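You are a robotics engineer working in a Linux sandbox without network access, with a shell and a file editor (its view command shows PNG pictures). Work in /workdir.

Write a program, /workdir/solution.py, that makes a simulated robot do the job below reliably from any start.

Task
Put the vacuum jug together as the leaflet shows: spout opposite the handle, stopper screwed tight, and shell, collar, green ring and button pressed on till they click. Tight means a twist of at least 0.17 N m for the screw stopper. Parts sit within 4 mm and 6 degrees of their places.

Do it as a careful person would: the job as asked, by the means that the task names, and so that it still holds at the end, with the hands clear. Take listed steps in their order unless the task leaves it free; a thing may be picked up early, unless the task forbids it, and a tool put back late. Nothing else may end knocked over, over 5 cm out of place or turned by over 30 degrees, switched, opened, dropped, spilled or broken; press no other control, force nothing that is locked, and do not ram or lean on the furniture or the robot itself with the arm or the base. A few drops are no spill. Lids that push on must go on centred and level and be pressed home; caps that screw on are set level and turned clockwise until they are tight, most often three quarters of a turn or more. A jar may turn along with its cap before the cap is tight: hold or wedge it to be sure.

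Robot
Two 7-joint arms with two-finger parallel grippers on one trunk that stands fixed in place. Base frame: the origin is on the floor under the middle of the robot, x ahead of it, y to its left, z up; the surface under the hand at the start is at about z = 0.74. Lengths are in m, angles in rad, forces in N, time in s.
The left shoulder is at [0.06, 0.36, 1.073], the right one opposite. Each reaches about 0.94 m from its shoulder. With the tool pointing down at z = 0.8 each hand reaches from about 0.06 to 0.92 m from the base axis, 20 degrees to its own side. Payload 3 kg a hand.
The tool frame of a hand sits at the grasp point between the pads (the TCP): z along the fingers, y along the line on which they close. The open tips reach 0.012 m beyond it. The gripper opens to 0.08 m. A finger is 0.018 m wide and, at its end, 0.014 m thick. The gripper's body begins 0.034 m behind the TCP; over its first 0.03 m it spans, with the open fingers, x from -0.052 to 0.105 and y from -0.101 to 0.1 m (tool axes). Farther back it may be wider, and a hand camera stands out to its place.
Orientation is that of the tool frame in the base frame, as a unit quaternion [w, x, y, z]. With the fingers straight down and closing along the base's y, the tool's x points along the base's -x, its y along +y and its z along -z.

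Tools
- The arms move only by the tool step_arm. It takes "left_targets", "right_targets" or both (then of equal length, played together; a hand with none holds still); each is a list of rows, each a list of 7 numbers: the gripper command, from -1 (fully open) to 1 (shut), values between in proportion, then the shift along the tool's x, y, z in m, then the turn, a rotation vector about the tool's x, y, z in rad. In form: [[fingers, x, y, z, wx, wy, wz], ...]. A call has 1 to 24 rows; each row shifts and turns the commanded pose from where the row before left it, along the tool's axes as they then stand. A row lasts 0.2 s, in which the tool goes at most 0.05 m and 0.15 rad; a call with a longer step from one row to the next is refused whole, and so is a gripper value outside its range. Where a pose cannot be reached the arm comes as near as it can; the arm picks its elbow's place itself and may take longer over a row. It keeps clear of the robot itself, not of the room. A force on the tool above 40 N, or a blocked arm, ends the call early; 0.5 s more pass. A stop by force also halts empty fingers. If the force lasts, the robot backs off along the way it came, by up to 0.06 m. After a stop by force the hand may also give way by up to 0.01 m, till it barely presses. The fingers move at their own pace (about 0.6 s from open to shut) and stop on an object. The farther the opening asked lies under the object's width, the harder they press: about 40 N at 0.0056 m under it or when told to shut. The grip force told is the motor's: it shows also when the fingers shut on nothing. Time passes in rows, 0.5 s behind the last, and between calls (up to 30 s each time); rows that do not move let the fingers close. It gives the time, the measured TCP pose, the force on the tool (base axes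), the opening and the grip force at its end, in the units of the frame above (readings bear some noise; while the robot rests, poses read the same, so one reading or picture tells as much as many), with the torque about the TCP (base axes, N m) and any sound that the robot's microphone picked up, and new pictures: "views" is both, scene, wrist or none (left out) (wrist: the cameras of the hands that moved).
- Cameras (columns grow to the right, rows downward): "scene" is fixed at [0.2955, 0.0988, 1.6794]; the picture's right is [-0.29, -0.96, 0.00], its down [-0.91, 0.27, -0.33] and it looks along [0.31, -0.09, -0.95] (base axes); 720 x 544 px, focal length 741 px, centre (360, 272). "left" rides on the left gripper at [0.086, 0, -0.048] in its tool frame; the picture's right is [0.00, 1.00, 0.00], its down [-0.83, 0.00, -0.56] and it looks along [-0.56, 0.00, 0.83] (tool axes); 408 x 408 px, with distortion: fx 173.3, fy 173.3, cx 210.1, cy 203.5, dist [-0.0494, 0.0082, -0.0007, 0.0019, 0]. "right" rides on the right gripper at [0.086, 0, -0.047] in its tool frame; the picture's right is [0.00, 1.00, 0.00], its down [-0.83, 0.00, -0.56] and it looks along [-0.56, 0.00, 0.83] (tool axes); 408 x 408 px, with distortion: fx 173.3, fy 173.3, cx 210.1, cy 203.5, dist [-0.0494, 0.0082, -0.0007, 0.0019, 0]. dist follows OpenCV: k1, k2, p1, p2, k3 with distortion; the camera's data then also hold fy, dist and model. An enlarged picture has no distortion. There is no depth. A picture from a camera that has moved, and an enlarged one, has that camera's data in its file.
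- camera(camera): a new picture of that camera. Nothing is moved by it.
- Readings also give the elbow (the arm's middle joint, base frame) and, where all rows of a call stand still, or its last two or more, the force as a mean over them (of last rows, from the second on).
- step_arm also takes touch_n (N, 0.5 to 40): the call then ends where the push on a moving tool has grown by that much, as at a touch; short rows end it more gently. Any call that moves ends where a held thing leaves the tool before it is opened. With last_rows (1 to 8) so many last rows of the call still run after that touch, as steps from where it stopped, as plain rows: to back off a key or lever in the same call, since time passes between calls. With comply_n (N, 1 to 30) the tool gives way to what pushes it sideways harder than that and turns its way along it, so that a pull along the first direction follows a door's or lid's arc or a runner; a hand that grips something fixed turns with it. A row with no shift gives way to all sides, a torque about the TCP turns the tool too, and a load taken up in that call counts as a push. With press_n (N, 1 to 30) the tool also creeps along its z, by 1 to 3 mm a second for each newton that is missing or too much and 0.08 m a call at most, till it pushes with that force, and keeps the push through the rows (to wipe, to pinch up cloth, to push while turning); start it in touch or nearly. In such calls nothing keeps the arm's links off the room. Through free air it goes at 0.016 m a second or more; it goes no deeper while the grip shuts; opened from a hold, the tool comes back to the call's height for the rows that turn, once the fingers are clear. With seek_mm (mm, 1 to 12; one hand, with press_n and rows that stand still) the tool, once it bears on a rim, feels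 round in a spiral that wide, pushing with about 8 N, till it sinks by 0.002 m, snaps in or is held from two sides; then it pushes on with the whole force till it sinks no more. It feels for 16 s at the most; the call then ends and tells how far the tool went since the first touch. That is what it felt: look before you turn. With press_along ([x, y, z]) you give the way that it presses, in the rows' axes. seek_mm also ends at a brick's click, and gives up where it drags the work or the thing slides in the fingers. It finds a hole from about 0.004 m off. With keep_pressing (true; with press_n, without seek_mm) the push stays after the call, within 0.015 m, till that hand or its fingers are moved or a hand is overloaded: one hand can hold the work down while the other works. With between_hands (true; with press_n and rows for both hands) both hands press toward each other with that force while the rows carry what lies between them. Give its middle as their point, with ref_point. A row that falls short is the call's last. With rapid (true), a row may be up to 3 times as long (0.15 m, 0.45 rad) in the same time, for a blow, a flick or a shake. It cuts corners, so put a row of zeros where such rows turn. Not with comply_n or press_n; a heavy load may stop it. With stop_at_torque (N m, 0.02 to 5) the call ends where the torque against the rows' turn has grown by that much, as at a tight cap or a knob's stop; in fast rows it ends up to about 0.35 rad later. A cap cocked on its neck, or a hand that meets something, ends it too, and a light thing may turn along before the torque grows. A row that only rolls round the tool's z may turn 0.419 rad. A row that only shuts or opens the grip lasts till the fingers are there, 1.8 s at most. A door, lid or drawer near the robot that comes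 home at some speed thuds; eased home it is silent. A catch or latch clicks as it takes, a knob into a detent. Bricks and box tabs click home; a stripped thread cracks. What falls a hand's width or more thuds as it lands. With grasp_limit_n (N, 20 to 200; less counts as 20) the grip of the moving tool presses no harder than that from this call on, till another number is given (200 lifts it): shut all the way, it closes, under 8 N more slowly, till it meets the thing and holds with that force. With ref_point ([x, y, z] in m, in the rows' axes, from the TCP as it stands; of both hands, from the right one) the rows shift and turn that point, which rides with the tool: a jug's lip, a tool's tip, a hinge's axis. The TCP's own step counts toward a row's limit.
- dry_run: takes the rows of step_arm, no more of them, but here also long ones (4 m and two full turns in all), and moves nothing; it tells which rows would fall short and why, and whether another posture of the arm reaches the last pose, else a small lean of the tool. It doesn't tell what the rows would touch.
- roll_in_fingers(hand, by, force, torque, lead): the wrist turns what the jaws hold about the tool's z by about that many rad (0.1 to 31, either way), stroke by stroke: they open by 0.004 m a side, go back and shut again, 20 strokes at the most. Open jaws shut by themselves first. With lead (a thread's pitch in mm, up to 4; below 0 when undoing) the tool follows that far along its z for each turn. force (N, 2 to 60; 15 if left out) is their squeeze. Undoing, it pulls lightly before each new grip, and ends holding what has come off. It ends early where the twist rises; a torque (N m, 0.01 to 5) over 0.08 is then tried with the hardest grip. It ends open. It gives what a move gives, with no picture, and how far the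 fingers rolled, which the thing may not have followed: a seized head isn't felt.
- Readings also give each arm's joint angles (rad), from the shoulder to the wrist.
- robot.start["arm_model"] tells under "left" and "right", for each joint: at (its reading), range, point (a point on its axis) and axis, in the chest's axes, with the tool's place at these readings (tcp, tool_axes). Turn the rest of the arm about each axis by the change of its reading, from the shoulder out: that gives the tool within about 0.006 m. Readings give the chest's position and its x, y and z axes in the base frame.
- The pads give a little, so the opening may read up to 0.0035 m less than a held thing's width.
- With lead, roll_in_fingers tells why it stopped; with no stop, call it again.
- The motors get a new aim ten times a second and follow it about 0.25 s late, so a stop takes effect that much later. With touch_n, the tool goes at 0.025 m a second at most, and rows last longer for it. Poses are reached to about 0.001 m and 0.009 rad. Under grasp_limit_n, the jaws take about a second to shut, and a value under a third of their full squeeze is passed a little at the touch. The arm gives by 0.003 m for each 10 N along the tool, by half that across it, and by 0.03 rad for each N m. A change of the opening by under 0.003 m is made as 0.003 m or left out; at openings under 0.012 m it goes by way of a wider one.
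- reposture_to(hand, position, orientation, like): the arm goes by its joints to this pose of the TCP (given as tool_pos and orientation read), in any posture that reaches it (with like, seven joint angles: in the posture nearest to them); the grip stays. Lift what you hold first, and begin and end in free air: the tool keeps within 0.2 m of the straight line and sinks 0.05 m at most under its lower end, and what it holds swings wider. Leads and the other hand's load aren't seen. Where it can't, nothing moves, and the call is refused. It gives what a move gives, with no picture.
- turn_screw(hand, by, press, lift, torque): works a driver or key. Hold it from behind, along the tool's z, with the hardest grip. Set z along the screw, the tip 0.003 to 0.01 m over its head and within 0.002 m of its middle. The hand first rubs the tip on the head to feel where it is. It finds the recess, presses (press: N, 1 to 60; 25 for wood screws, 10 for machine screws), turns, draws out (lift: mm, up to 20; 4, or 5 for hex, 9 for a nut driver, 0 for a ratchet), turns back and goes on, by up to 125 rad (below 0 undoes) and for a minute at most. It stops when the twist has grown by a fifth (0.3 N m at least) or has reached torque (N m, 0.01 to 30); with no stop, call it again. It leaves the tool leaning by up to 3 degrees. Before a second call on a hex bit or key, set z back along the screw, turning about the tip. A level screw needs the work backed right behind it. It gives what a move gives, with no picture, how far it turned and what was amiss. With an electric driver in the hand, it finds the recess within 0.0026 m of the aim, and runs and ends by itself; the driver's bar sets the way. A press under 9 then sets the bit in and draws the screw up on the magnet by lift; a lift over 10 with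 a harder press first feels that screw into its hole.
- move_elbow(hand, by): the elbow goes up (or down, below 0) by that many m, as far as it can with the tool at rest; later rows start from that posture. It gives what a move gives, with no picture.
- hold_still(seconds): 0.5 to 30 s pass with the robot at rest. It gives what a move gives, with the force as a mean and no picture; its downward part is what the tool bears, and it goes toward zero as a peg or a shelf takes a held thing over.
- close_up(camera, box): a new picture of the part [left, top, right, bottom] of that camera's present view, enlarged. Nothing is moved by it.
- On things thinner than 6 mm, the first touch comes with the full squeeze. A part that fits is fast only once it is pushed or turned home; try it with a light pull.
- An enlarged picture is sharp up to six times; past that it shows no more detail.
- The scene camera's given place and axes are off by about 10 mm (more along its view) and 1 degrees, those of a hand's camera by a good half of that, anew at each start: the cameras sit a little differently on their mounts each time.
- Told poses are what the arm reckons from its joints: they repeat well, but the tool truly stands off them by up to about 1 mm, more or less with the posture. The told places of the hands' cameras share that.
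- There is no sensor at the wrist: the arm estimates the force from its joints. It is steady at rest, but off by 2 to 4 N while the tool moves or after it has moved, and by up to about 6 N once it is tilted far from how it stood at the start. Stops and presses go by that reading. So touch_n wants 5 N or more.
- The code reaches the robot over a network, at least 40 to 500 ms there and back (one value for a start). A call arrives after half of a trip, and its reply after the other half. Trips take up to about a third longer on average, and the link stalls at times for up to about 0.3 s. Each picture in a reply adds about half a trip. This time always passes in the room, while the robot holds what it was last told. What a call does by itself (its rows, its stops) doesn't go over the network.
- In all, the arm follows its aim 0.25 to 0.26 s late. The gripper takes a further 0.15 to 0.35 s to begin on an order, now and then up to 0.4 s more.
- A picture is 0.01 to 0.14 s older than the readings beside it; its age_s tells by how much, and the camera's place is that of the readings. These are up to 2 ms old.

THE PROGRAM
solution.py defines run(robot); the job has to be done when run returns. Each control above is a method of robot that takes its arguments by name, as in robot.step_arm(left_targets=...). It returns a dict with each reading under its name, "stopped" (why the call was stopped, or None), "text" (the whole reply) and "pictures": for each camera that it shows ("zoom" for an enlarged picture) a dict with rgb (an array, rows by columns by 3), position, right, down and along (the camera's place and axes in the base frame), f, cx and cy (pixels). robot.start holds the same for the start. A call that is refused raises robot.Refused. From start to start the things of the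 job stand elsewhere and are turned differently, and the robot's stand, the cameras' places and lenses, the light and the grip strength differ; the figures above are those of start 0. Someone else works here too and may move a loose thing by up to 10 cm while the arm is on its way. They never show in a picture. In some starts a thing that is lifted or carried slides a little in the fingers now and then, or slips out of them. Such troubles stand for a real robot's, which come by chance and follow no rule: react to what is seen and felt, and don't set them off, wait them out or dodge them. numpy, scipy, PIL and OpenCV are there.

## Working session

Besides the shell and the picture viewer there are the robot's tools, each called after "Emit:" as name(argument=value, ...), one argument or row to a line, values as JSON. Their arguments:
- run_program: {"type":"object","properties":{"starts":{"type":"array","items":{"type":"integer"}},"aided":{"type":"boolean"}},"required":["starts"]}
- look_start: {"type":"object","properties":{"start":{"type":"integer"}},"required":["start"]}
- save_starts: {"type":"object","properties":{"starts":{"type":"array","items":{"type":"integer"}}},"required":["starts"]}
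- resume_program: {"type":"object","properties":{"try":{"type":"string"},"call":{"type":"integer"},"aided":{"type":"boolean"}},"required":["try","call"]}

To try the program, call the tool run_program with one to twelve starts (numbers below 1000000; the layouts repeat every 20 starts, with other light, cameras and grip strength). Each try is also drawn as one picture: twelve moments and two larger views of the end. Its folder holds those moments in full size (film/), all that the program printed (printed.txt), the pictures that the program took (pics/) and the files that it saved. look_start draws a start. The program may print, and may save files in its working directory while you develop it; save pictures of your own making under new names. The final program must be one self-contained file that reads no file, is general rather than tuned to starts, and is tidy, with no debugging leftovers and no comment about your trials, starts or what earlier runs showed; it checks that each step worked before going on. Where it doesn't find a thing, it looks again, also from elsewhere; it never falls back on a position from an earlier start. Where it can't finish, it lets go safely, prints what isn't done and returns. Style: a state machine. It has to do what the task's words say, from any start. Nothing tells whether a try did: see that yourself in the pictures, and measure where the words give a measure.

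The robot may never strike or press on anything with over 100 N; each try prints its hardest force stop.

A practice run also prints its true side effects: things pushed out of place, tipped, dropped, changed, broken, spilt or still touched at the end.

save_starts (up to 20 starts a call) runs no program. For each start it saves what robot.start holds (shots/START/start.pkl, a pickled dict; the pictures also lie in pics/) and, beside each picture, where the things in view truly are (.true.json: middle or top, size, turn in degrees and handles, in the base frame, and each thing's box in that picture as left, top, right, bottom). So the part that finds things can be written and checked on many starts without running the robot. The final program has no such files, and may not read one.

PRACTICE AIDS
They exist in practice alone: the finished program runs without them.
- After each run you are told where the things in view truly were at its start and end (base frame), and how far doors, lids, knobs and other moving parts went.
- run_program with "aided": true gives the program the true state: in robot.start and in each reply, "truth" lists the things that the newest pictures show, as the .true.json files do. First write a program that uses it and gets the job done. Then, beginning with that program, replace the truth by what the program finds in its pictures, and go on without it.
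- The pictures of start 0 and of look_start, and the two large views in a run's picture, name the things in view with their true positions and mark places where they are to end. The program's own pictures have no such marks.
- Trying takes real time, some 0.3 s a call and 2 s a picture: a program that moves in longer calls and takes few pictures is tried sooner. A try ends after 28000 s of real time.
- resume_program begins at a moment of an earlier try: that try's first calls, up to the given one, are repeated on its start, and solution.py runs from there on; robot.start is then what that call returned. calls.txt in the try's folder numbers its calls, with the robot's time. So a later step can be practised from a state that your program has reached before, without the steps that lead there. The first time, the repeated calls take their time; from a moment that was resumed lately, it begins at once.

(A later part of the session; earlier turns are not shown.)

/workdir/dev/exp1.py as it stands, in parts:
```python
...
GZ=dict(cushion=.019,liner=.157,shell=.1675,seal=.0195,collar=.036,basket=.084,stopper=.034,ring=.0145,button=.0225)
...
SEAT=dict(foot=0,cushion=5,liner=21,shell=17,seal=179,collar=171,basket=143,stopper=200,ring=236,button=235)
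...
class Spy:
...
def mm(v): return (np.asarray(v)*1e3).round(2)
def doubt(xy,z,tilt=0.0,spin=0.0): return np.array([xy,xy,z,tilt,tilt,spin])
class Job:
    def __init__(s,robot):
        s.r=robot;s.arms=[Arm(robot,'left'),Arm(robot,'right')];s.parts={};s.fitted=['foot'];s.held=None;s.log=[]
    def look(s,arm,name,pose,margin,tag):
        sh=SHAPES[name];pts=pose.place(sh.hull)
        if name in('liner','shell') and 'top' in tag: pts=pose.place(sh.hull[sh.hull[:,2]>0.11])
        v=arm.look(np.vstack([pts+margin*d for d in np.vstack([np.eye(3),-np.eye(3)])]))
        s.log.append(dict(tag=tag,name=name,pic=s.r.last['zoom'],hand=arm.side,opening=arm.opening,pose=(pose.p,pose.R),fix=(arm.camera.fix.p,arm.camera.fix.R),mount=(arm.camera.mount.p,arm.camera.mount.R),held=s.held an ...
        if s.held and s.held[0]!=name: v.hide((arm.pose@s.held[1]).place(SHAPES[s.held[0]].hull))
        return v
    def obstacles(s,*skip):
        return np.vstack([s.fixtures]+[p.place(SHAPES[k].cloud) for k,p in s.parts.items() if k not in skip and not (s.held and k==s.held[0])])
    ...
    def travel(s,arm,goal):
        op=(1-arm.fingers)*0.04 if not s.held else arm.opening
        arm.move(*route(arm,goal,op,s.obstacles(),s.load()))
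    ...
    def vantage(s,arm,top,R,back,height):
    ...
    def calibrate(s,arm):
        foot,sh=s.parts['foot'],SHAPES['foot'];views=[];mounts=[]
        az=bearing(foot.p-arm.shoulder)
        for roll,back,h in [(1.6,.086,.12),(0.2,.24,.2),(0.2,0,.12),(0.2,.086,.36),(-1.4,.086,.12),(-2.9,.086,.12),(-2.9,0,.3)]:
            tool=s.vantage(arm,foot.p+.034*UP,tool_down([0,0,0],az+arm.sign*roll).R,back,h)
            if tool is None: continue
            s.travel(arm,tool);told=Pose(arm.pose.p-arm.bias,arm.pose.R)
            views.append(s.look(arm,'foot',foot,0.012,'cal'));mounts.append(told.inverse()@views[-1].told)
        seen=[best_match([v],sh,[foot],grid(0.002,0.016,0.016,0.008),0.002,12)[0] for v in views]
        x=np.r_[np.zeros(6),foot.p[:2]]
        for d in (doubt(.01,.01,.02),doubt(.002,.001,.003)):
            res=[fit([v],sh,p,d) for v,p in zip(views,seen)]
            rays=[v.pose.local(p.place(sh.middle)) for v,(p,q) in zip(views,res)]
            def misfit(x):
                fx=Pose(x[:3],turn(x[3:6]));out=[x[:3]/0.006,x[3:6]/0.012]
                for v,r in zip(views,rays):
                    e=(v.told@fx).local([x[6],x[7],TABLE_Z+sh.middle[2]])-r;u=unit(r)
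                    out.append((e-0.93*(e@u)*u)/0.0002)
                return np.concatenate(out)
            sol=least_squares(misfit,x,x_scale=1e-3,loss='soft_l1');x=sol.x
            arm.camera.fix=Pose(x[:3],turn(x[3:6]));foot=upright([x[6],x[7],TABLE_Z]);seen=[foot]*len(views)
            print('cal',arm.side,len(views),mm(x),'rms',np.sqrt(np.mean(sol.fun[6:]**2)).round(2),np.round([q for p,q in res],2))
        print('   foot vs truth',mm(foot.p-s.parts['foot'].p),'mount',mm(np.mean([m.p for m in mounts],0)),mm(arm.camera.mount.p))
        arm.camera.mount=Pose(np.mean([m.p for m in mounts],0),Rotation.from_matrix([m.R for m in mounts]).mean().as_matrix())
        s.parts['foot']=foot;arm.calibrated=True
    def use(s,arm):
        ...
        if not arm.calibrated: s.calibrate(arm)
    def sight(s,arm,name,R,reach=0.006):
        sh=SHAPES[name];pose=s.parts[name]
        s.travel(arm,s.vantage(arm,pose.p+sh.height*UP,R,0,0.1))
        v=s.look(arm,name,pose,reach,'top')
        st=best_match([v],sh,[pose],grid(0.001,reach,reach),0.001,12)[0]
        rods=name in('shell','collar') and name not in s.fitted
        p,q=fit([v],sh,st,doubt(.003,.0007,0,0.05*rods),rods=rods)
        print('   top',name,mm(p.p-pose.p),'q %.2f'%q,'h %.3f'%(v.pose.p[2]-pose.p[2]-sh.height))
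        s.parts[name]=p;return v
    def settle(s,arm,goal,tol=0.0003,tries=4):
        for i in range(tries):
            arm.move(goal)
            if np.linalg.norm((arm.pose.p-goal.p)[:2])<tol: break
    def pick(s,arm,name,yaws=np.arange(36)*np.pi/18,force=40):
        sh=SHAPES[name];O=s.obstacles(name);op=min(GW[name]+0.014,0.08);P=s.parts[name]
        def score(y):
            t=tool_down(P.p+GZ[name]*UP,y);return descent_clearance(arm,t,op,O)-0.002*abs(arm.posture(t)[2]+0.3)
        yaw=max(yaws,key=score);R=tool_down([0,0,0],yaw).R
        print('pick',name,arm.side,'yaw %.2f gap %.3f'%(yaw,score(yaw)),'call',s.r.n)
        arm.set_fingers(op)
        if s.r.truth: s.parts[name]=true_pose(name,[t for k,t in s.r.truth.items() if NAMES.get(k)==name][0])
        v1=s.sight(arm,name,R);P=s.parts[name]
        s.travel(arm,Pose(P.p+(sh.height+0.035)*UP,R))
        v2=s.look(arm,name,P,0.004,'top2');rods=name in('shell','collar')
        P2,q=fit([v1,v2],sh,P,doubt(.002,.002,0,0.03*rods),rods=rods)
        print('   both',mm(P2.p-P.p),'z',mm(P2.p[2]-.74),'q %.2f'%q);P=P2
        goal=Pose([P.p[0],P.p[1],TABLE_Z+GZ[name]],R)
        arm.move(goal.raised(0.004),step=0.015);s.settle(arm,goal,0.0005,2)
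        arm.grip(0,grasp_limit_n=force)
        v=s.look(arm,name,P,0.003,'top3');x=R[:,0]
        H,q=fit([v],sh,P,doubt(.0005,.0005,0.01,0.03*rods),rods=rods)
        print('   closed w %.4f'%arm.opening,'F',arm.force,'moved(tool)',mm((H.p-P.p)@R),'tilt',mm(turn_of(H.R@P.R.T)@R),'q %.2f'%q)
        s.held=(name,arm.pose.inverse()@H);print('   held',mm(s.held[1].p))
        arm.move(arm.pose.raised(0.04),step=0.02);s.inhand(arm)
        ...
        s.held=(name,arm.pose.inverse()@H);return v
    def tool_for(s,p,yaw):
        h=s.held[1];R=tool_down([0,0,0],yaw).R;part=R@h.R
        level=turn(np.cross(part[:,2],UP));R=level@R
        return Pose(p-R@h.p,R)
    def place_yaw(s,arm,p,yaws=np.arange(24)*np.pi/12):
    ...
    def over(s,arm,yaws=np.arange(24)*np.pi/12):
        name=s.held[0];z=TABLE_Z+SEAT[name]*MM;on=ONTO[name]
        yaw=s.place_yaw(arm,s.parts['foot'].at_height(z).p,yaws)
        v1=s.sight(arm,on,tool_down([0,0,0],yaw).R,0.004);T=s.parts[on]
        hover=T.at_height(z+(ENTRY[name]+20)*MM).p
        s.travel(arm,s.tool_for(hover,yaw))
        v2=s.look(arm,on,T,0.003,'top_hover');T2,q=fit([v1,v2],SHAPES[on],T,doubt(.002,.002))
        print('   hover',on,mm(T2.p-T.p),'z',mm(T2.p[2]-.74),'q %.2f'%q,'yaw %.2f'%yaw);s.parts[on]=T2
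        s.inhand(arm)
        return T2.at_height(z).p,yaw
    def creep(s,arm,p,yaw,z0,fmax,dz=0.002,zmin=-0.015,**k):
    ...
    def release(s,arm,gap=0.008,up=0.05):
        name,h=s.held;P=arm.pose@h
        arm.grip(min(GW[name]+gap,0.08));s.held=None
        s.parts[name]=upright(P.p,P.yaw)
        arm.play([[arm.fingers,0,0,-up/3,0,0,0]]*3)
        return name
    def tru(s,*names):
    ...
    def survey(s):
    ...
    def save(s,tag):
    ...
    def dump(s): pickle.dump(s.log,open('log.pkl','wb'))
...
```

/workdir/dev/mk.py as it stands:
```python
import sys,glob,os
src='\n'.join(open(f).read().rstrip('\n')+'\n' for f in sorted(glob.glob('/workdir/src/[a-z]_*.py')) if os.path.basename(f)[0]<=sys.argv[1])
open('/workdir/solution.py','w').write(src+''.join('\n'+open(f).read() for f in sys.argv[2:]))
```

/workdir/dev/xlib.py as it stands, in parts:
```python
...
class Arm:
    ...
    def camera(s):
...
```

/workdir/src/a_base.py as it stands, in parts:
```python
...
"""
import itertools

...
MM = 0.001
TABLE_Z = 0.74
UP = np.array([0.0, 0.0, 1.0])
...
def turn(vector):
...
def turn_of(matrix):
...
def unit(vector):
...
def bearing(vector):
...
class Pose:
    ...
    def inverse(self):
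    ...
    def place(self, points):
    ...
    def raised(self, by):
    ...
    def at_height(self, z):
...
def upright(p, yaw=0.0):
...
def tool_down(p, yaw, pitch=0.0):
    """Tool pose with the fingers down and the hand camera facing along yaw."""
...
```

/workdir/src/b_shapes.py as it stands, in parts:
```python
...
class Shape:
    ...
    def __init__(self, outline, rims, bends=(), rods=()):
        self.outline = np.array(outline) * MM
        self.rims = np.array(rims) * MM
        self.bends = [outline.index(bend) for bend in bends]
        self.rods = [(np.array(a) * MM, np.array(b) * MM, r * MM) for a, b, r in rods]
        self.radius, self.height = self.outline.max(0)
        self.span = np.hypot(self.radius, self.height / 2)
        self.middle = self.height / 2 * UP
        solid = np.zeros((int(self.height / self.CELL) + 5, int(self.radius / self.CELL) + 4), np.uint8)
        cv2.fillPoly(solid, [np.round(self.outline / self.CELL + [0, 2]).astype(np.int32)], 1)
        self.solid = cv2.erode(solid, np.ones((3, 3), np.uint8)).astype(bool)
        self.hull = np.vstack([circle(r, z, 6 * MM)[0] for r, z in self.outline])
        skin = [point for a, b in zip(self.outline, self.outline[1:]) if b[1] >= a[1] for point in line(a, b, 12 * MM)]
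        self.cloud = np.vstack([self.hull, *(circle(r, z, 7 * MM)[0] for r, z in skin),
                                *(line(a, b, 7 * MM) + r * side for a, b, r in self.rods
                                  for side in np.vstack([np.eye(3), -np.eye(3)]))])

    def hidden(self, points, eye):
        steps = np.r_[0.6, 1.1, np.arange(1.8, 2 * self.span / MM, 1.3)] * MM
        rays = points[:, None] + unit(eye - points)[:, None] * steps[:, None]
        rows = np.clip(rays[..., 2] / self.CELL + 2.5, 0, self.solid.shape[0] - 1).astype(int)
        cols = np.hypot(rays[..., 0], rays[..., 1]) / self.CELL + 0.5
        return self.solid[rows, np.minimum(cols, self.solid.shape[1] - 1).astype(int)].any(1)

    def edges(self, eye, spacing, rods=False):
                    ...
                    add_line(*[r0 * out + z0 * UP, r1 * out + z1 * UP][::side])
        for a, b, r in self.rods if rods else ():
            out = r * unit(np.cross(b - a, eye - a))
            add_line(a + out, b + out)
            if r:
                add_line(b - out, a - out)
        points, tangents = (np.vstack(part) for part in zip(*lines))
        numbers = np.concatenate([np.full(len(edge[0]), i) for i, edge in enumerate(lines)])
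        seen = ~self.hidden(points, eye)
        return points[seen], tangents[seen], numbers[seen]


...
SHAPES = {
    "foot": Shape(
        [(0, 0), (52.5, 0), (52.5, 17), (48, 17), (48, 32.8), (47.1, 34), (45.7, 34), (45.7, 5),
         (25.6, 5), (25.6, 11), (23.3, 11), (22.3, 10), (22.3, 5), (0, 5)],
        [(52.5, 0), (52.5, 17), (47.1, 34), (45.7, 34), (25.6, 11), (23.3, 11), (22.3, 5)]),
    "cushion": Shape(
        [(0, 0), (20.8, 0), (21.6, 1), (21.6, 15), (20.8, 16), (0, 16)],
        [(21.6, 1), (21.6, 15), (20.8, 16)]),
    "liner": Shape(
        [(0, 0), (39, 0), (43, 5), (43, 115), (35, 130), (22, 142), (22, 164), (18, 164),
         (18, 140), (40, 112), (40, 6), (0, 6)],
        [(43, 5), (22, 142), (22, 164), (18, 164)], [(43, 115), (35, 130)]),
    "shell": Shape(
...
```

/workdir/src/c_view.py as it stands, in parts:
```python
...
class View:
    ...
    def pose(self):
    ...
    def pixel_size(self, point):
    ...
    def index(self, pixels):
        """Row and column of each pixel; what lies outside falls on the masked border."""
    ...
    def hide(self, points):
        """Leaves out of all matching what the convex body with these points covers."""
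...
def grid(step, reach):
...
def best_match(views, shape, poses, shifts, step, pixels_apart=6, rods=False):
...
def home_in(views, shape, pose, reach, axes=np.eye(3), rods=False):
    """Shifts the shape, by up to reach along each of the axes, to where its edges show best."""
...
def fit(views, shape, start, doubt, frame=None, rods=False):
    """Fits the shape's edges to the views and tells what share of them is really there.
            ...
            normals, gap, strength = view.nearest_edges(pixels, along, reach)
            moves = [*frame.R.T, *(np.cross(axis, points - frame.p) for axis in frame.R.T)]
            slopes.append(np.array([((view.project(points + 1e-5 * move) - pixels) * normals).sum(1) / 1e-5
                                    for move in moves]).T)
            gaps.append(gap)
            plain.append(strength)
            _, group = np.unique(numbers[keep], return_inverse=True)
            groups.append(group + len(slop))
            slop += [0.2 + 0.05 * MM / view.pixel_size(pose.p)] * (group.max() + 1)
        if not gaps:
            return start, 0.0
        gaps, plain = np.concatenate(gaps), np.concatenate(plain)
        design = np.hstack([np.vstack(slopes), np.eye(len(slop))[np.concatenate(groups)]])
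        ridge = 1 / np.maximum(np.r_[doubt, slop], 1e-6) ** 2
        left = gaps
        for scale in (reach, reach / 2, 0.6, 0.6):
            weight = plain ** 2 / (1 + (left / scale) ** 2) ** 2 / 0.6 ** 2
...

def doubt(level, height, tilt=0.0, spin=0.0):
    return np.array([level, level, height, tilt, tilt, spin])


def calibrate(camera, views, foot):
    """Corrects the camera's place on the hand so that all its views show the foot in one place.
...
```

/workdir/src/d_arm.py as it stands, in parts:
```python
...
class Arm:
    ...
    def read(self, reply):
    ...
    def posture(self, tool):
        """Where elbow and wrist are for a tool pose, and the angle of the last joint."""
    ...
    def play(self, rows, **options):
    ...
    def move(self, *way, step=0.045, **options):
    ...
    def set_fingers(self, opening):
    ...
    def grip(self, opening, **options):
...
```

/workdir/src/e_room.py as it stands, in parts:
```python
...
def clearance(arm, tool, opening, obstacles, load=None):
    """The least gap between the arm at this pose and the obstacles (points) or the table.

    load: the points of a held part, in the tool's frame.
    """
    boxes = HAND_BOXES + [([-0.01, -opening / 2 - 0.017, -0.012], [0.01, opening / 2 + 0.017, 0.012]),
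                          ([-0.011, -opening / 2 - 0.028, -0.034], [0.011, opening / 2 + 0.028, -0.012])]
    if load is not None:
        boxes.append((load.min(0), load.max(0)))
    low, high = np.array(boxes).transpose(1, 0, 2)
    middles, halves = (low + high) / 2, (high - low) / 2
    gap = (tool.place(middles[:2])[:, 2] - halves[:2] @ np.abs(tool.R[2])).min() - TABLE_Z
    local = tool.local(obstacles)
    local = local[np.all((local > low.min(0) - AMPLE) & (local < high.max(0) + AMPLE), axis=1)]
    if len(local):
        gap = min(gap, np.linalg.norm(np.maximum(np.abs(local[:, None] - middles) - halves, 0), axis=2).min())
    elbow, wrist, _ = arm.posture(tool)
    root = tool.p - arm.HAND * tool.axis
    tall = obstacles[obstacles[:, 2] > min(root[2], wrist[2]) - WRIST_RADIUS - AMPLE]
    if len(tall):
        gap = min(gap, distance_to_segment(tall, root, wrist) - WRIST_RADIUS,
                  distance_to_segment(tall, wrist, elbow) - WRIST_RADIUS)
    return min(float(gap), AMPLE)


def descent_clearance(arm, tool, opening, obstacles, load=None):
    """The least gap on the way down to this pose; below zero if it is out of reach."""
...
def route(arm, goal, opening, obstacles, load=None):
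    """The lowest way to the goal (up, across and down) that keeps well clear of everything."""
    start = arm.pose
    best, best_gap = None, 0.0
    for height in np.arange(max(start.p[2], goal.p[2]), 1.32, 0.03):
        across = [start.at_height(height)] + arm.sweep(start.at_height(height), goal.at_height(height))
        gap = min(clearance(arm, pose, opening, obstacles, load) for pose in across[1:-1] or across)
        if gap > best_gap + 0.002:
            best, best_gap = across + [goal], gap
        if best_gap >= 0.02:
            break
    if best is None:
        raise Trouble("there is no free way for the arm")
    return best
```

View /workdir/v/a.png

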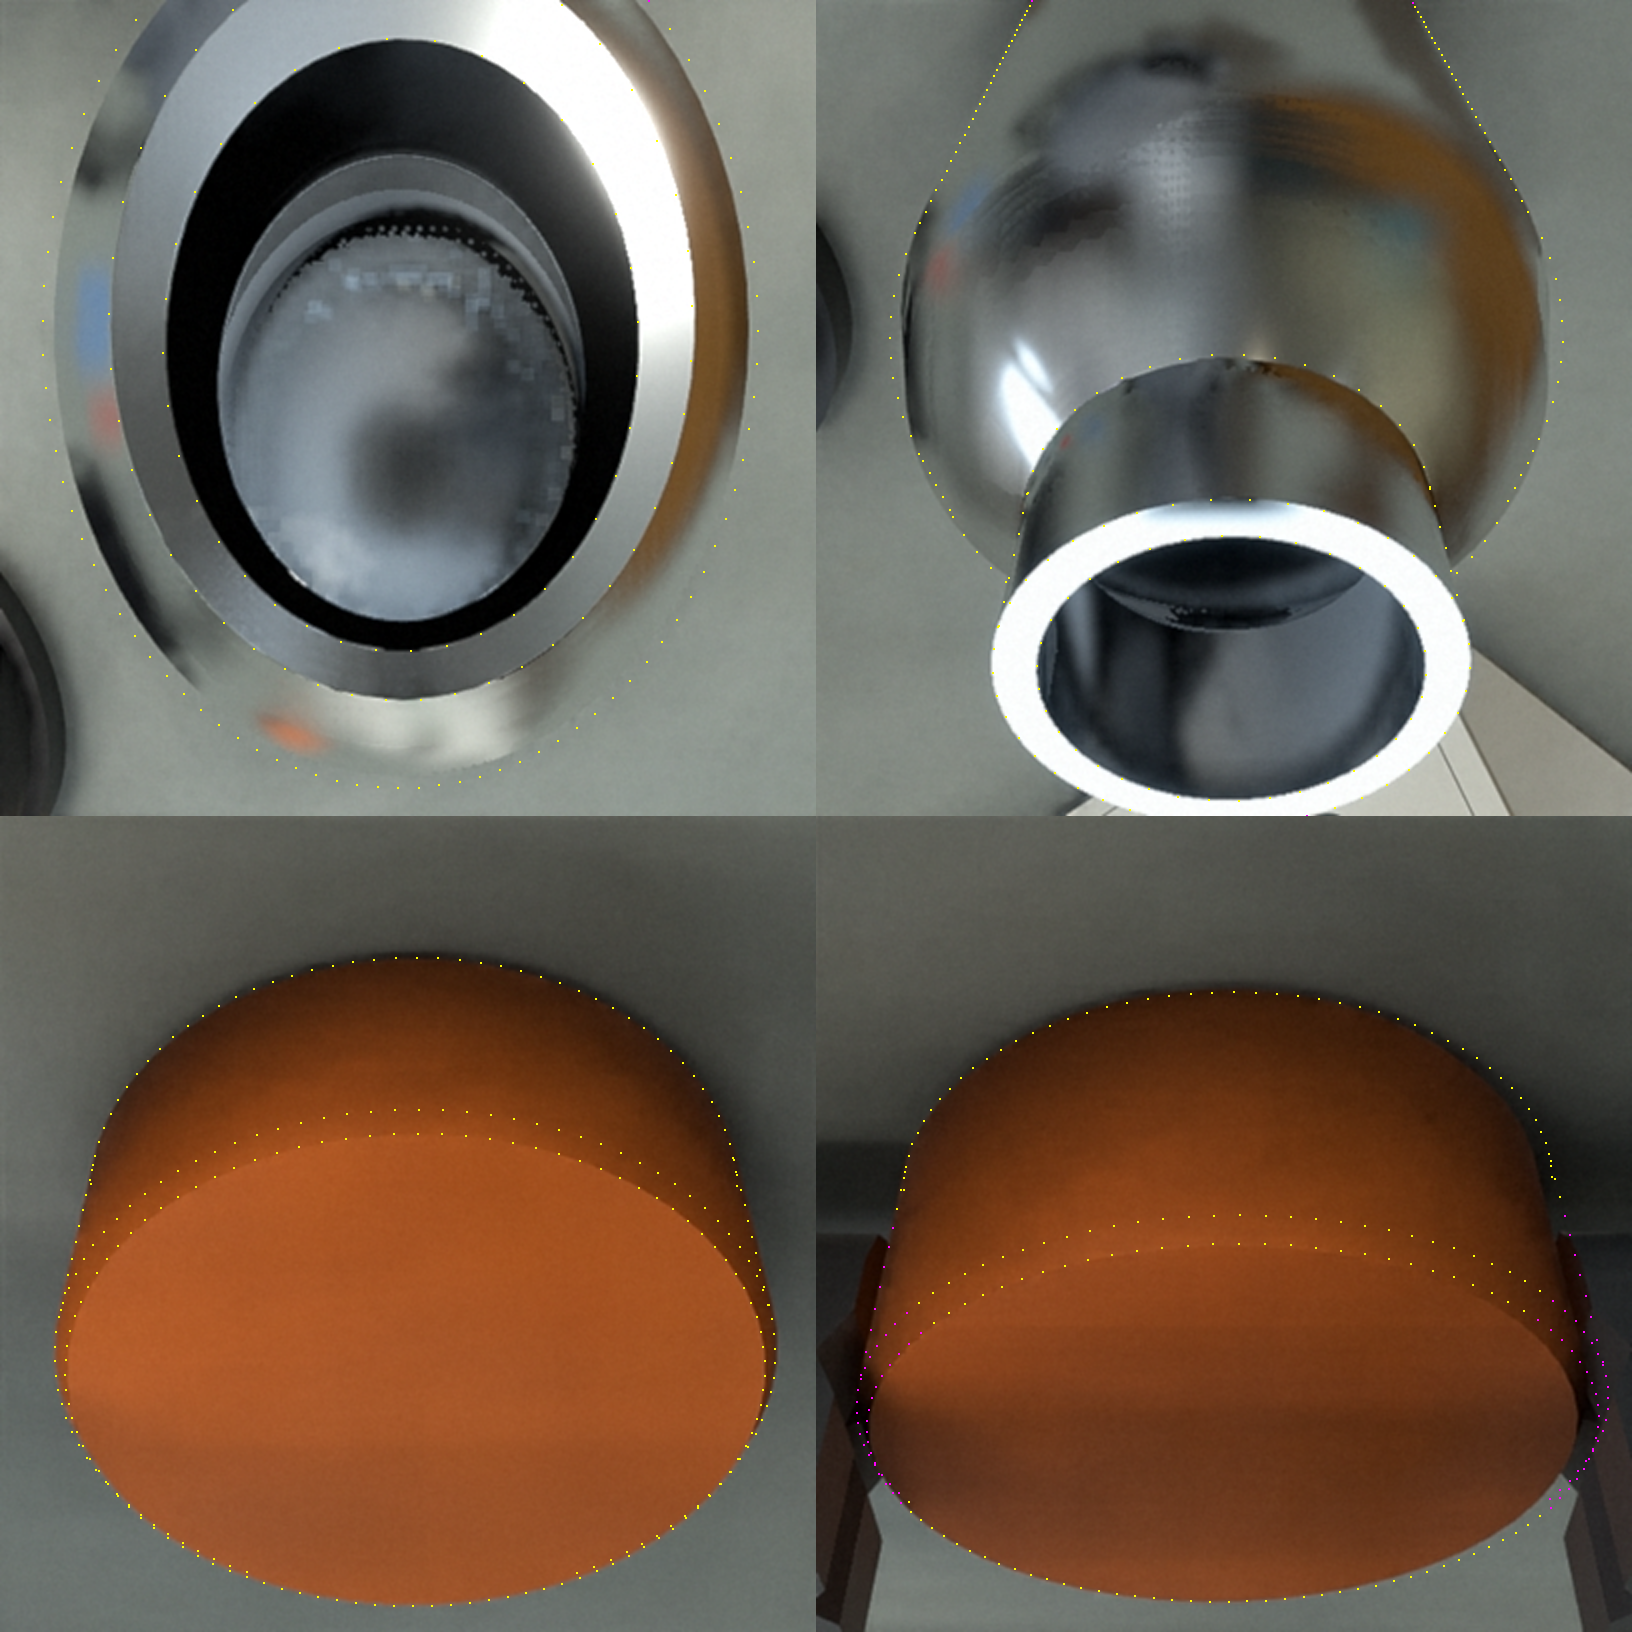

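```bash
cd /workdir; python3 - <<'E'
s=open('src/b_shapes.py').read()
s=s.replace("(43, 115), (35, 130), (22, 142)","(43, 111), (40, 120), (33, 131), (22, 142)").replace("[(43, 115), (35, 130)]","[(43, 111), (40, 120), (33, 131)]")
s=s.replace("[(21.6, 1), (21.6, 15), (20.8, 16)]),","[(21.6, 1), (20.8, 16)], [(21.6, 15)]),")
s=s.replace('''    def hidden(self, points, eye):''','''        self.zone = (-1.0, 1.0)

    def between(self, low, high):
        """The same shape, of which only the edges between two heights count."""
        part = copy.copy(self)
        part.zone, part.middle = (low, high), (low + high) / 2 * UP
        part.hull = self.hull[(self.hull[:, 2] >= low) & (self.hull[:, 2] <= high)]
        return part

    def hidden(self, points, eye):''').replace("np.vstack([np.eye(3), -np.eye(3)]))])\n\n        self.zone","np.vstack([np.eye(3), -np.eye(3)]))])\n        self.zone")
s=s.replace("        seen = ~self.hidden(points, eye)\n","        seen = (points[:, 2] >= self.zone[0]) & (points[:, 2] <= self.zone[1])\n        seen[seen] = ~self.hidden(points[seen], eye)\n")
s+='''
SHELL_NECK = SHAPES["shell"].between(0.155, 0.169)
SHELL_SKIRT = SHAPES["shell"].between(-0.001, 0.05)
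LINER_NECK = SHAPES["liner"].between(0.145, 0.165)
'''
open('src/b_shapes.py','w').write(s)
s=open('src/a_base.py').read()
s=s.replace("import itertools","import copy\nimport itertools")
open('src/a_base.py','w').write(s)
s=open('src/c_view.py').read()
s=s.replace("view.pixel_size(pose.p)]","view.pixel_size(pose.place(shape.middle))]")
open('src/c_view.py','w').write(s)
s=open('src/e_room.py').read()
s=s.replace('''        if gap > best_gap + 0.002:''','''        if load is not None:
            gap = min(gap, min(pose.place(load)[:, 2].min() for pose in across) - TABLE_Z)
        if gap > best_gap + 0.002:''')
open('src/e_room.py','w').write(s)
s=open('dev/exp1.py').read()
a=s.index("def doubt(");b=s.index("class Job")
s=s[:a]+"FINE=dict(SHAPES,liner=LINER_NECK,shell=SHELL_NECK)\n"+s[b:]
s=s.replace('''    def look(s,arm,name,pose,margin,tag):
        sh=SHAPES[name];pts=pose.place(sh.hull)
        if name in('liner','shell') and 'top' in tag: pts=pose.place(sh.hull[sh.hull[:,2]>0.11])
''','''    def look(s,arm,name,pose,margin,tag,sh=None):
        sh=sh or FINE[name];pts=pose.place(sh.hull)
''')
a=s.index("        seen=[best_match([v],sh,[foot]");b=s.index("        print('   foot vs truth'")
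s=s[:a]+"        foot,miss,q=calibrate(arm.camera,views,foot);print('cal',arm.side,mm(arm.camera.fix.p),mm(miss),q)\n"+s[b:]
s=s.replace("views.append(s.look(arm,'foot',foot,0.012,'cal'))","views.append(s.look(arm,'foot',foot,0.015,'cal'))")
a=s.index("    def sight(");b=s.index("    def settle(")
s=s[:a]+'''    def sight(s,arm,name,R,reach=0.006,sh=None):
        sh=sh or FINE[name];pose=s.parts[name];H=SHAPES[name].height
        s.travel(arm,s.vantage(arm,pose.p+H*UP,R,0,0.1))
        v=s.look(arm,name,pose,reach,'top',sh)
        st=home_in([v],sh,pose,[reach,reach,0])
        rods=name=='collar' and name not in s.fitted
        p,q=fit([v],sh,st,doubt(.001,.0003,0,0.05*rods),rods=rods)
        print('   top',name,mm(p.p-pose.p),'q %.2f'%q,'h %.3f'%(v.pose.p[2]-pose.p[2]-H))
        s.parts[name]=p.at_height(pose.p[2]);return v
'''+s[b:]
a=s.index("        v2=s.look(arm,name,P,0.004,'top2')");b=s.index("    def tool_for(")
s=s[:a]+'''        v2=s.look(arm,name,P,0.004,'top2');rods=name=='collar';sh=FINE[name]
        P2,q=fit([v1,v2],sh,home_in([v1,v2],sh,P,[.001,.001,.002]),doubt(.001,.001,0,0.03*rods),rods=rods)
        print('   both',mm(P2.p-P.p),'z',mm(P2.p[2]-.74),'q %.2f'%q);P=P2
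        goal=Pose([P.p[0],P.p[1],TABLE_Z+GZ[name]],R)
        arm.move(goal.raised(0.004),step=0.015);s.settle(arm,goal,0.0005,2)
        arm.grip(0,grasp_limit_n=force)
        s.held=(name,arm.pose.inverse()@P);s.inhand(arm,P);print('   held',mm(s.held[1].p))
        arm.move(arm.pose.raised(0.04),step=0.02);s.inhand(arm)
    def inhand(s,arm,P=None):
        name,h=s.held;sh=FINE[name];v=s.look(arm,name,arm.pose@h,0.003,'hand');P=P or arm.pose@h;rods=name=='collar';T=arm.pose
        st=home_in([v],sh,P,[0,.002,.003],T.R)
        H,q=fit([v],sh,st,[.00005,.001,.001,.01,.02,.03*rods],Pose(P.place(sh.middle),T.R),rods=rods)
        print('   inhand',mm((H.place(sh.middle)-P.place(sh.middle))@T.R),'tilt',mm(turn_of(H.R@P.R.T)@T.R),'q %.2f'%q,'w %.4f'%arm.opening,'F',arm.force)
        if name in('liner','shell','cushion'): H=Pose(P.p+H.place(sh.middle)-P.place(sh.middle),P.R)
        s.held=(name,T.inverse()@H);return v
    def skirt(s,arm,reach=0.008,foot=False):
        P=arm.pose@s.held[1];v=s.look(arm,'shell',P,0.008,'skirt',SHELL_SKIRT);P=arm.pose@s.held[1];neck=P.place([0,0,.165])
        B,q=fit([v],SHELL_SKIRT,home_in([v],SHELL_SKIRT,P,[reach,reach,0]),doubt(.001,0))
        R=turn(np.cross(P.axis,unit(neck-B.p)))@P.R;H=Pose(neck-0.165*R[:,2],R)
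        B,q=fit([v],SHELL_SKIRT,H,[0,0,0,.005,.005,0],Pose(neck));H=B
        s.held=('shell',arm.pose.inverse()@H);txt='   skirt %s q %.2f'%(mm(H.p-P.p),q)
        if foot:
            v.hide(H.place(SHAPES['shell'].hull));F0=s.parts['foot'];sh=SHAPES['foot']
            F,q=fit([v],sh,home_in([v],sh,F0,[.002,.002,0]),doubt(.001,0));txt+=' foot %s q %.2f'%(mm(F.p-F0.p),q);s.foot_seen=F
        print(txt);return H
    def erect(s,arm):
        S=s.parts['shell'];sh=SHAPES['shell'];O=s.obstacles('shell');best=[]
        def grasp(S,lean,side): return tool_down(S.place([0,0,.1545+.009*np.cos(lean)+.012*np.sin(lean)]),bearing(S.axis)+(side<0)*np.pi,side*lean)
        spot=S.place(sh.middle);spot[2]=TABLE_Z
        for lean in (0.55,0.8,1.05):
            for side in(1,-1):
                g=grasp(S,lean,side);gap=descent_clearance(arm,g,0.07,O)
                if gap<=0: continue
                h=g.inverse()@S;load=h.place(sh.cloud)
                for y in np.arange(12)*np.pi/6:
                    t=upright(spot,y)@h.inverse();g2=descent_clearance(arm,t,0.07,O,load)
                    el,wr,roll=arm.posture(t);bend=np.arccos(unit(wr-el)@t.axis)
                    best.append((min(gap,g2)-0.002*abs(roll-arm.posture(g)[2])-0.02*max(0,0.9-bend),lean,side,y,gap,g2,bend))
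        _,lean,side,y,*r=max(best);print('erect',lean,side,y,np.round(r,3),'call',s.r.n)
        arm.set_fingers(0.07);R=tool_down([0,0,0],bearing(S.axis)+(side<0)*np.pi).R
        s.travel(arm,s.vantage(arm,S.place([0,0,.13])+.0525*UP,R,0,0.14));v=s.look(arm,'shell',S,0.01,'lying',sh)
        st=home_in([v],sh,S,[.008,.008,0],rods=True);S1,q=fit([v],sh,st,doubt(.002,.001,0,.03),Pose(S.place(sh.middle)),True)
        print('   lying',mm(S1.place([0,0,.165])-S.place([0,0,.165])),mm(turn_of(S1.R@S.R.T)),'q %.2f'%q);S=S1
        g=grasp(S,lean,side);s.travel(arm,g.raised(0.06));v2=s.look(arm,'shell',S,0.005,'lying2',sh.between(.1,.17))
        S1,q=fit([v,v2],sh,home_in([v,v2],sh,S,[.002,.002,.002]),doubt(.002,.001,0,.02),Pose(S.place([0,0,.15])),True)
        print('   lying2',mm(S1.place([0,0,.165])-S.place([0,0,.165])),mm(turn_of(S1.R@S.R.T)),'q %.2f'%q);S=S1;g=grasp(S,lean,side)
        arm.move(g.raised(0.01),step=0.015);arm.move(g,touch_n=6);print('   at',mm(arm.pose.p-g.p),arm.force)
        arm.grip(0,grasp_limit_n=200);s.held=('shell',arm.pose.inverse()@S);print('   w',arm.opening,arm.force)
        def pivot(tag):
            P=arm.pose@s.held[1];v=s.look(arm,'shell',P,0.01,tag,sh);T=arm.pose;P=T@s.held[1]
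            st,_=best_match([v],sh,[T@Pose(R=turn([0,a,0]))@s.held[1] for a in np.arange(-.6,.6,.03)],grid(.001,[.002,.002,.002]),.001,12)
            H,q=fit([v],sh,st,[.002,.001,.002,.02,.03,.02],T,True);print('   pivot',mm((H.place([0,0,.165])-P.place([0,0,.165]))@T.R),mm(turn_of(H.R@P.R.T)@T.R),'q %.2f'%q,'w',arm.opening,arm.force);s.tru('shell');s.held=('shell',T.inverse()@H)
        arm.move(arm.pose.raised(0.04),step=0.015);pivot('lifted')
        t=upright(spot+.02*UP,y)@s.held[1].inverse();s.travel(arm,t);pivot('upright');print('   joints',s.r.hold_still(seconds=.5)[arm.side+'_joint angles'],np.round(arm.posture(arm.pose)[2],2))
        t=upright(spot,y)@s.held[1].inverse();arm.move(t.raised(.008));arm.move(t.raised(-0.006),touch_n=6);print('   down',mm(arm.pose.p-t.p),arm.force)
        arm.grip(0.07);s.held=None;s.parts['shell']=upright(spot,y);arm.move(arm.pose.raised(0.06));s.r.camera(camera=arm.side);s.tru('shell')
    def seat_shell(s,arm):
        F=s.parts['foot'];yaw=s.place_yaw(arm,F.at_height(.757).p);R=tool_down([0,0,0],yaw).R
        s.sight(arm,'liner',R,0.004);N=s.parts['liner'].place([0,0,.164]);print('   liner off',mm(N-F.p))
        s.travel(arm,s.tool_for(F.at_height(.935).p,yaw));s.inhand(arm);s.skirt(arm)
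        arm.move(s.tool_for(F.at_height(.925).p,yaw));arm.move(s.tool_for(F.at_height(.80).p,yaw),step=0.01);s.inhand(arm);s.skirt(arm,0.003,True)
        s.save('hover')
        def target(z):
            b=s.foot_seen.at_height(.774).p;ax=unit(N*[1,1,0]+.925*UP-b);h=s.held[1];Rr=turn(np.cross((R@h.R)[:,2],ax))@R
            return Pose(b+(z-.774)*UP-Rr@h.p,Rr)
        for z in (.783,.780,.778,.777):
            arm.move(target(z));H=s.skirt(arm,0.001,True);print('   z',z,'bottom',mm(H.p-s.foot_seen.p),'neck',mm(H.place([0,0,.151])-N)[:2],arm.force)
        F0=arm.force.copy();out=[];arm.move(target(.7755))
        for i in range(18):
            arm.play([[arm.fingers,*(-0.002*UP@arm.pose.R).tolist(),0,0,0]]);P=arm.pose@s.held[1];out.append('%.1f:%.1f'%((P.p[2]-.757)*1e3,arm.force[2]-F0[2]))
            if arm.force[2]-F0[2]>(8 if P.p[2]>.768 else 30) or arm.stopped: break
        print('   creep',' '.join(out),arm.force-F0);s.inhand(arm);s.tru('shell','liner','foot')
'''+s[b:]
s=s.replace("v2=s.look(arm,on,T,0.003,'top_hover');T2,q=fit([v1,v2],SHAPES[on],T,doubt(.002,.002))","v2=s.look(arm,on,T,0.003,'hover');T2,q=fit([v1,v2],FINE[on],home_in([v1,v2],FINE[on],T,[.001,.001,.002]),doubt(.001,.001))")
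s=s.replace("s.parts[on]=T2\n","s.parts[on]=T2.at_height(T.p[2])\n")
s=s.replace("s.parts[name]=upright(P.p,P.yaw)\n","s.parts[name]=upright(P.p,P.yaw).at_height(TABLE_Z+SEAT[name]*MM)\n")
open('dev/exp1.py','w').write(s)
E
cat > dev/r1.py <<'E'
def run(robot):
    J=Job(Spy(robot))
    try:
        J.survey();L,A=J.arms
        arm=A if J.parts['cushion'].p[1]<-0.1 else L
        J.use(arm);J.pick(arm,'cushion',force=20);p,yaw=J.over(arm);J.creep(arm,p,yaw,0.008,3,dz=0.0015);J.fitted.append(J.release(arm,0.006))
        J.use(L);J.sight(L,'cushion',L.pose.R if arm is L else tool_down([0,0,0],0).R);J.tru('cushion','foot');J.save('cushion')
        J.pick(L,'liner');p,yaw=J.over(L);J.creep(L,p,yaw,0.004,3,dz=0.0015);J.fitted.append(J.release(L))
        J.sight(L,'liner',tool_down([0,0,0],yaw).R);print('liner off',mm(J.parts['liner'].p-J.parts['foot'].p));J.tru('liner');J.save('liner')
        J.erect(L);J.save('erect')
        y=J.parts['shell'].yaw;J.pick(L,'shell',[y+np.pi/2,y-np.pi/2],200);J.skirt(L);J.seat_shell(L);J.save('shell')
    finally: J.dump()
E
python3 dev/mk.py e dev/exp1.py dev/r1.py; python3 -c "import solution"
```

```text
(no output)
```

Emit:
run_program(
  starts=[1,5],
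  aided=true,
)

```text
start 1: the program ran to its end; ended at 217 s after 136 calls; force stops 0; side effects: vj shell is still touched; picture: runs/012_start1/film.png
truly, at the start (base frame, m): jug foot middle [0.324, -0.055, 0.757], turned 61.0 degrees; liner cushion middle [0.53, 0.083, 0.748], turned 151.0 degrees; mirrored flask liner middle [0.599, 0.24, 0.822], turned -15.0 degrees; neck seal middle [0.575, -0.079, 0.747], turned 168.0 degrees; tea leaf basket middle [0.416, -0.197, 0.781], turned 159.0 degrees; steel jug shell middle [0.371, 0.163, 0.781], turned 72.0 degrees; spout collar middle [0.472, -0.087, 0.763], turned -145.0 degrees; screw stopper middle [0.304, -0.266, 0.762], turned 76.0 degrees; marker ring middle [0.452, 0.013, 0.745], turned 79.0 degrees; pouring button middle [0.569, -0.283, 0.751], turned 155.0 degrees; oval serving board middle [0.568, -0.51, 0.832], turned -90.0 degrees; jug leaflet middle [0.794, -0.012, 0.873], turned -89.0 degrees; oval serving board middle [0.626, -0.51, 0.832], turned -90.0 degrees; oval serving board middle [0.684, -0.51, 0.832], turned -90.0 degrees; oval serving board middle [0.742, -0.51, 0.832], turned -90.0 degrees; board holder middle [0.654, -0.51, 0.777], turned -90.0 degrees
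truly, at the end (base frame, m): jug foot middle [0.326, -0.057, 0.757], turned 62.0 degrees; mirrored flask liner middle [0.326, -0.057, 0.843], turned -60.0 degrees; neck seal middle [0.575, -0.079, 0.747], turned 168.0 degrees; tea leaf basket middle [0.416, -0.197, 0.781], turned 159.0 degrees; steel jug shell middle [0.302, -0.064, 0.84], turned 18.0 degrees; spout collar middle [0.472, -0.087, 0.763], turned -145.0 degrees; screw stopper middle [0.304, -0.266, 0.762], turned 76.0 degrees; marker ring middle [0.452, 0.013, 0.745], turned 79.0 degrees; pouring button middle [0.569, -0.283, 0.751], turned 155.0 degrees; oval serving board middle [0.568, -0.51, 0.832], turned -90.0 degrees
9 w 0.0507 [-2.7 -2.4 -1.8]
   T shell [ 29.11 195.49  11.  ] yaw -4.0 tilt 40 [0.751, 0.992]
   joints [1.136, -0.328, -0.834, 2.749, 0.367, 0.771, -2.047] -2.14
     # 85 step_arm stopped in row 1 (left hand): the force on the tool changed by as much as was asked; the commanded pose now lies on the row's line, as far along as the tool got ["stopped in row 1 (left hand): the force on the tool changed by as much as was asked; the commanded pose now lies on the row's line, as far along as the tool got"]
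   down [-0.65  0.16  2.9 ] [-0.1 -1.1  0.7]
   T shell [ 50.14 236.48   0.  ] yaw 3.0 tilt 0 [0.74, 0.908]
== state erect call 88
pick shell left yaw -1.57 gap 0.028 call 88
   top shell [-0.44 -0.84  0.09] q 0.92 h 0.093
   both [-0.04  0.03 -0.13] z -0.13 q 0.70
   inhand [-0.03  0.12 -0.34] tilt [1.03 2.66 0.  ] q 0.88 w 0.0515 F [-0.2 -0.6  0.4]
   held [  0.59  -0.53 167.96]
   inhand [-0.04  0.01  0.02] tilt [1.08 1.84 0.  ] q 0.89 w 0.0515 F [-2.  -0.8 -4.5]
   skirt [-0.15 -0.11  0.  ] q 0.92
   top liner [ 0.03  0.12 -0.03] q 0.91 h 0.234
   liner off [ -0.23  -0.26 185.  ]
   inhand [-0.04  0.03  0.02] tilt [-1.04 -0.99  0.  ] q 0.88 w 0.0515 F [-1.  -1.1 -0.5]
   skirt [ 0.19 -0.41  0.  ] q 0.92
   inhand [-0.03 -0.01  0.02] tilt [-0.2   1.96 -0.  ] q 0.92 w 0.0515 F [-1.5 -1.1 -0.1]
   skirt [-0.08  0.13  0.  ] q 0.86 foot [-0.37  0.12 -0.  ] q 0.85
== state hover call 108
   skirt [-0.01  0.02  0.  ] q 0.97 foot [-0.3  -0.22 -0.  ] q 0.85
   z 0.783 bottom [ 0.62  0.33 42.91] neck [-0.02 -0.19] [-0.7 -3.3 -1.1]
   skirt [ 0.   -0.01 -0.  ] q 0.97 foot [-0.46  0.1  -0.  ] q 0.86
   z 0.78 bottom [ 0.7   0.23 39.95] neck [-0.12  0.09] [-1.3 -1.2  1.1]
   skirt [ 0.04  0.01 -0.  ] q 0.98 foot [-0.45 -0.05 -0.  ] q 0.88
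   z 0.778 bottom [-1.21 -0.5  38.23] neck [0.09 0.11] [-1.5 -1.6 -0.6]
   skirt [-0.03  0.    0.  ] q 0.97 foot [-0.63  0.1  -0.  ] q 0.87
   z 0.777 bottom [-0.39  0.75 37.05] neck [-0.11  0.4 ] [ 0.1 -1.6 -1.7]
     # 133 step_arm None ['heard: snap']
   creep 17.0:0.9 14.0:1.5 12.6:0.7 10.2:0.4 8.8:2.1 6.2:-0.1 4.6:1.0 2.7:1.7 0.8:1.1 0.6:6.1 0.5:10.4 0.5:15.1 0.4:19.1 -0.0:21.0 -1.1:23.9 -2.1:25.0 -2.6:28.3 -2.7:31.7 [-6.2  5.9 31.7]
   inhand [ 0.02  0.2  -2.29] tilt [-9.76  3.38 -0.  ] q 0.63 w 0.0519 F [-6.1  4.3 30. ]
   T foot [ 0.67 -0.8   0.  ] yaw 62.0 tilt 0 [0.74, 0.774]
   T liner [ 1.67 -1.8  21.  ] yaw -60.0 tilt 0 [0.761, 0.925]
   T shell [ 0.97 -1.23 16.  ] yaw 18.0 tilt 0 [0.756, 0.924]
== state shell call 136

start 5: the program ran to its end; ended at 170 s after 147 calls; force stops 0; side effects: vj shell is still touched; picture: runs/012_start5/film.png
truly, at the start (base frame, m): jug foot middle [0.491, 0.087, 0.757], turned 1.0 degrees; liner cushion middle [0.622, 0.073, 0.748], turned 16.0 degrees; mirrored flask liner middle [0.518, 0.235, 0.822], turned 73.0 degrees; neck seal middle [0.365, 0.09, 0.747], turned -3.0 degrees; tea leaf basket middle [0.39, -0.106, 0.781], turned -142.0 degrees; steel jug shell middle [0.352, 0.226, 0.781], turned 108.0 degrees; spout collar middle [0.547, -0.042, 0.763], turned -179.0 degrees; screw stopper middle [0.449, -0.221, 0.762], turned 120.0 degrees; marker ring middle [0.301, -0.122, 0.745], turned -171.0 degrees; pouring button middle [0.381, 0.026, 0.751], turned 70.0 degrees; oval serving board middle [0.626, -0.46, 0.832], turned -90.0 degrees; jug leaflet middle [0.82, 0.029, 0.873], turned -75.0 degrees; oval serving board middle [0.684, -0.46, 0.832], turned -90.0 degrees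; oval serving board middle [0.568, -0.46, 0.832], turned -90.0 degrees; oval serving board middle [0.742, -0.46, 0.832], turned -90.0 degrees; board holder middle [0.654, -0.46, 0.777], turned -90.0 degrees
truly, at the end (base frame, m): jug foot middle [0.492, 0.087, 0.757], turned 2.0 degrees; mirrored flask liner middle [0.492, 0.087, 0.843], turned 59.0 degrees; neck seal middle [0.365, 0.09, 0.747], turned -3.0 degrees; tea leaf basket middle [0.39, -0.106, 0.781], turned -142.0 degrees; steel jug shell middle [0.478, 0.067, 0.84], turned 55.0 degrees; screw stopper middle [0.449, -0.221, 0.762], turned 120.0 degrees; marker ring middle [0.301, -0.122, 0.745], turned -171.0 degrees; pouring button middle [0.381, 0.026, 0.751], turned 70.0 degrees; jug leaflet middle [0.82, 0.029, 0.873], turned -75.0 degrees; oval serving board middle [0.568, -0.46, 0.832], turned -90.0 degrees
] q 0.50 w 0.0507 [-0.3 -1.5 -1. ]
   T shell [-159.9   133.29    4.  ] yaw 3.0 tilt 25 [0.744, 0.97]
   joints [0.447, -0.398, -0.307, 2.88, 0.475, 0.885, -2.234] -2.22
     # 96 step_arm stopped in row 2 (left hand): the force on the tool changed by as much as was asked; the commanded pose now lies on the row's line, as far along as the tool got ["stopped in row 2 (left hand): the force on the tool changed by as much as was asked; the commanded pose now lies on the row's line, as far along as the tool got"]
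   down [-0.13 -0.    0.47] [-1.2 -2.2 -1.5]
   T shell [-145.92  165.72    0.  ] yaw 4.0 tilt 0 [0.74, 0.908]
== state erect call 99
pick shell left yaw -1.57 gap -1.002 call 99
   top shell [-0.31 -0.15 -0.15] q 0.95 h 0.083
   both [-0.07  0.01 -0.13] z -0.13 q 0.81
   inhand [ 0.02 -0.12 -0.04] tilt [-1.81 -0.5   0.  ] q 0.92 w 0.0517 F [ 0.4 -0.8  1.2]
   held [  0.65   0.17 168.01]
   inhand [ 0.01 -0.01 -0.  ] tilt [-1.48 -0.73  0.  ] q 0.93 w 0.0517 F [-0.3 -3.1 -2.8]
   skirt [ 0.2  -0.01  0.  ] q 0.99
   top liner [ 0.03  0.01 -0.14] q 0.87 h 0.223
   liner off [  0.14   0.09 185.  ]
   inhand [ 0.04 -0.03  0.56] tilt [0.25 2.63 0.  ] q 0.97 w 0.0513 F [ 0.2 -3.4 -1.8]
   skirt [-0.3   0.38  0.  ] q 0.92
   inhand [ 0.04  0.   -0.03] tilt [ 0.61  0.42 -0.  ] q 0.97 w 0.0513 F [-0.4 -2.2  0.2]
   skirt [-0.01  0.03 -0.  ] q 0.82 foot [ 0.17 -0.18 -0.  ] q 0.85
== state hover call 119
   skirt [-0.01 -0.    0.  ] q 0.91 foot [ 0.23 -0.16 -0.  ] q 0.87
   z 0.783 bottom [ 0.08  0.73 42.74] neck [0.17 0.92] [-1.1 -3.3  0. ]
   skirt [ 0.01  0.   -0.  ] q 0.91 foot [-0.03 -0.3  -0.  ] q 0.88
   z 0.78 bottom [-0.28 -0.27 40.34] neck [-0.46 -0.21] [-1.1 -3.2  0.2]
   skirt [-0.  0. -0.] q 0.90 foot [ 0.03 -0.27 -0.  ] q 0.86
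   z 0.778 bottom [-0.23 -0.25 37.66] neck [-0.34 -0.12] [-1.  -4.4  0.2]
   skirt [-0. -0.  0.] q 0.90 foot [-0.19 -0.34 -0.  ] q 0.85
   z 0.777 bottom [ 0.13 -0.05 36.86] neck [ 0.5  -0.53] [-0.5 -4.2 -0.5]
     # 143 step_arm None ['heard: snap']
   creep 17.6:0.4 15.3:1.2 13.0:0.7 11.1:1.1 8.9:-0.2 7.1:-0.5 5.3:-1.9 3.5:-1.9 1.3:-0.9 0.8:3.9 0.5:7.6 0.4:11.9 0.3:16.0 -0.1:18.5 -1.7:21.4 -2.1:24.6 -2.5:23.3 -2.8:32.7 [-4.3  4.2 32.7]
   inhand [ 0.02  0.26 -2.03] tilt [-2.62 -0.27 -0.  ] q 0.67 w 0.0510 F [-4.8  0.  32.2]
   T foot [1.64 0.01 0.  ] yaw 2.0 tilt 0 [0.74, 0.774]
   T liner [ 1.64  0.01 21.  ] yaw 59.0 tilt 0 [0.761, 0.925]
   T shell [ 1.69  0.08 16.  ] yaw 55.0 tilt 0 [0.756, 0.924]
== state shell call 147
```

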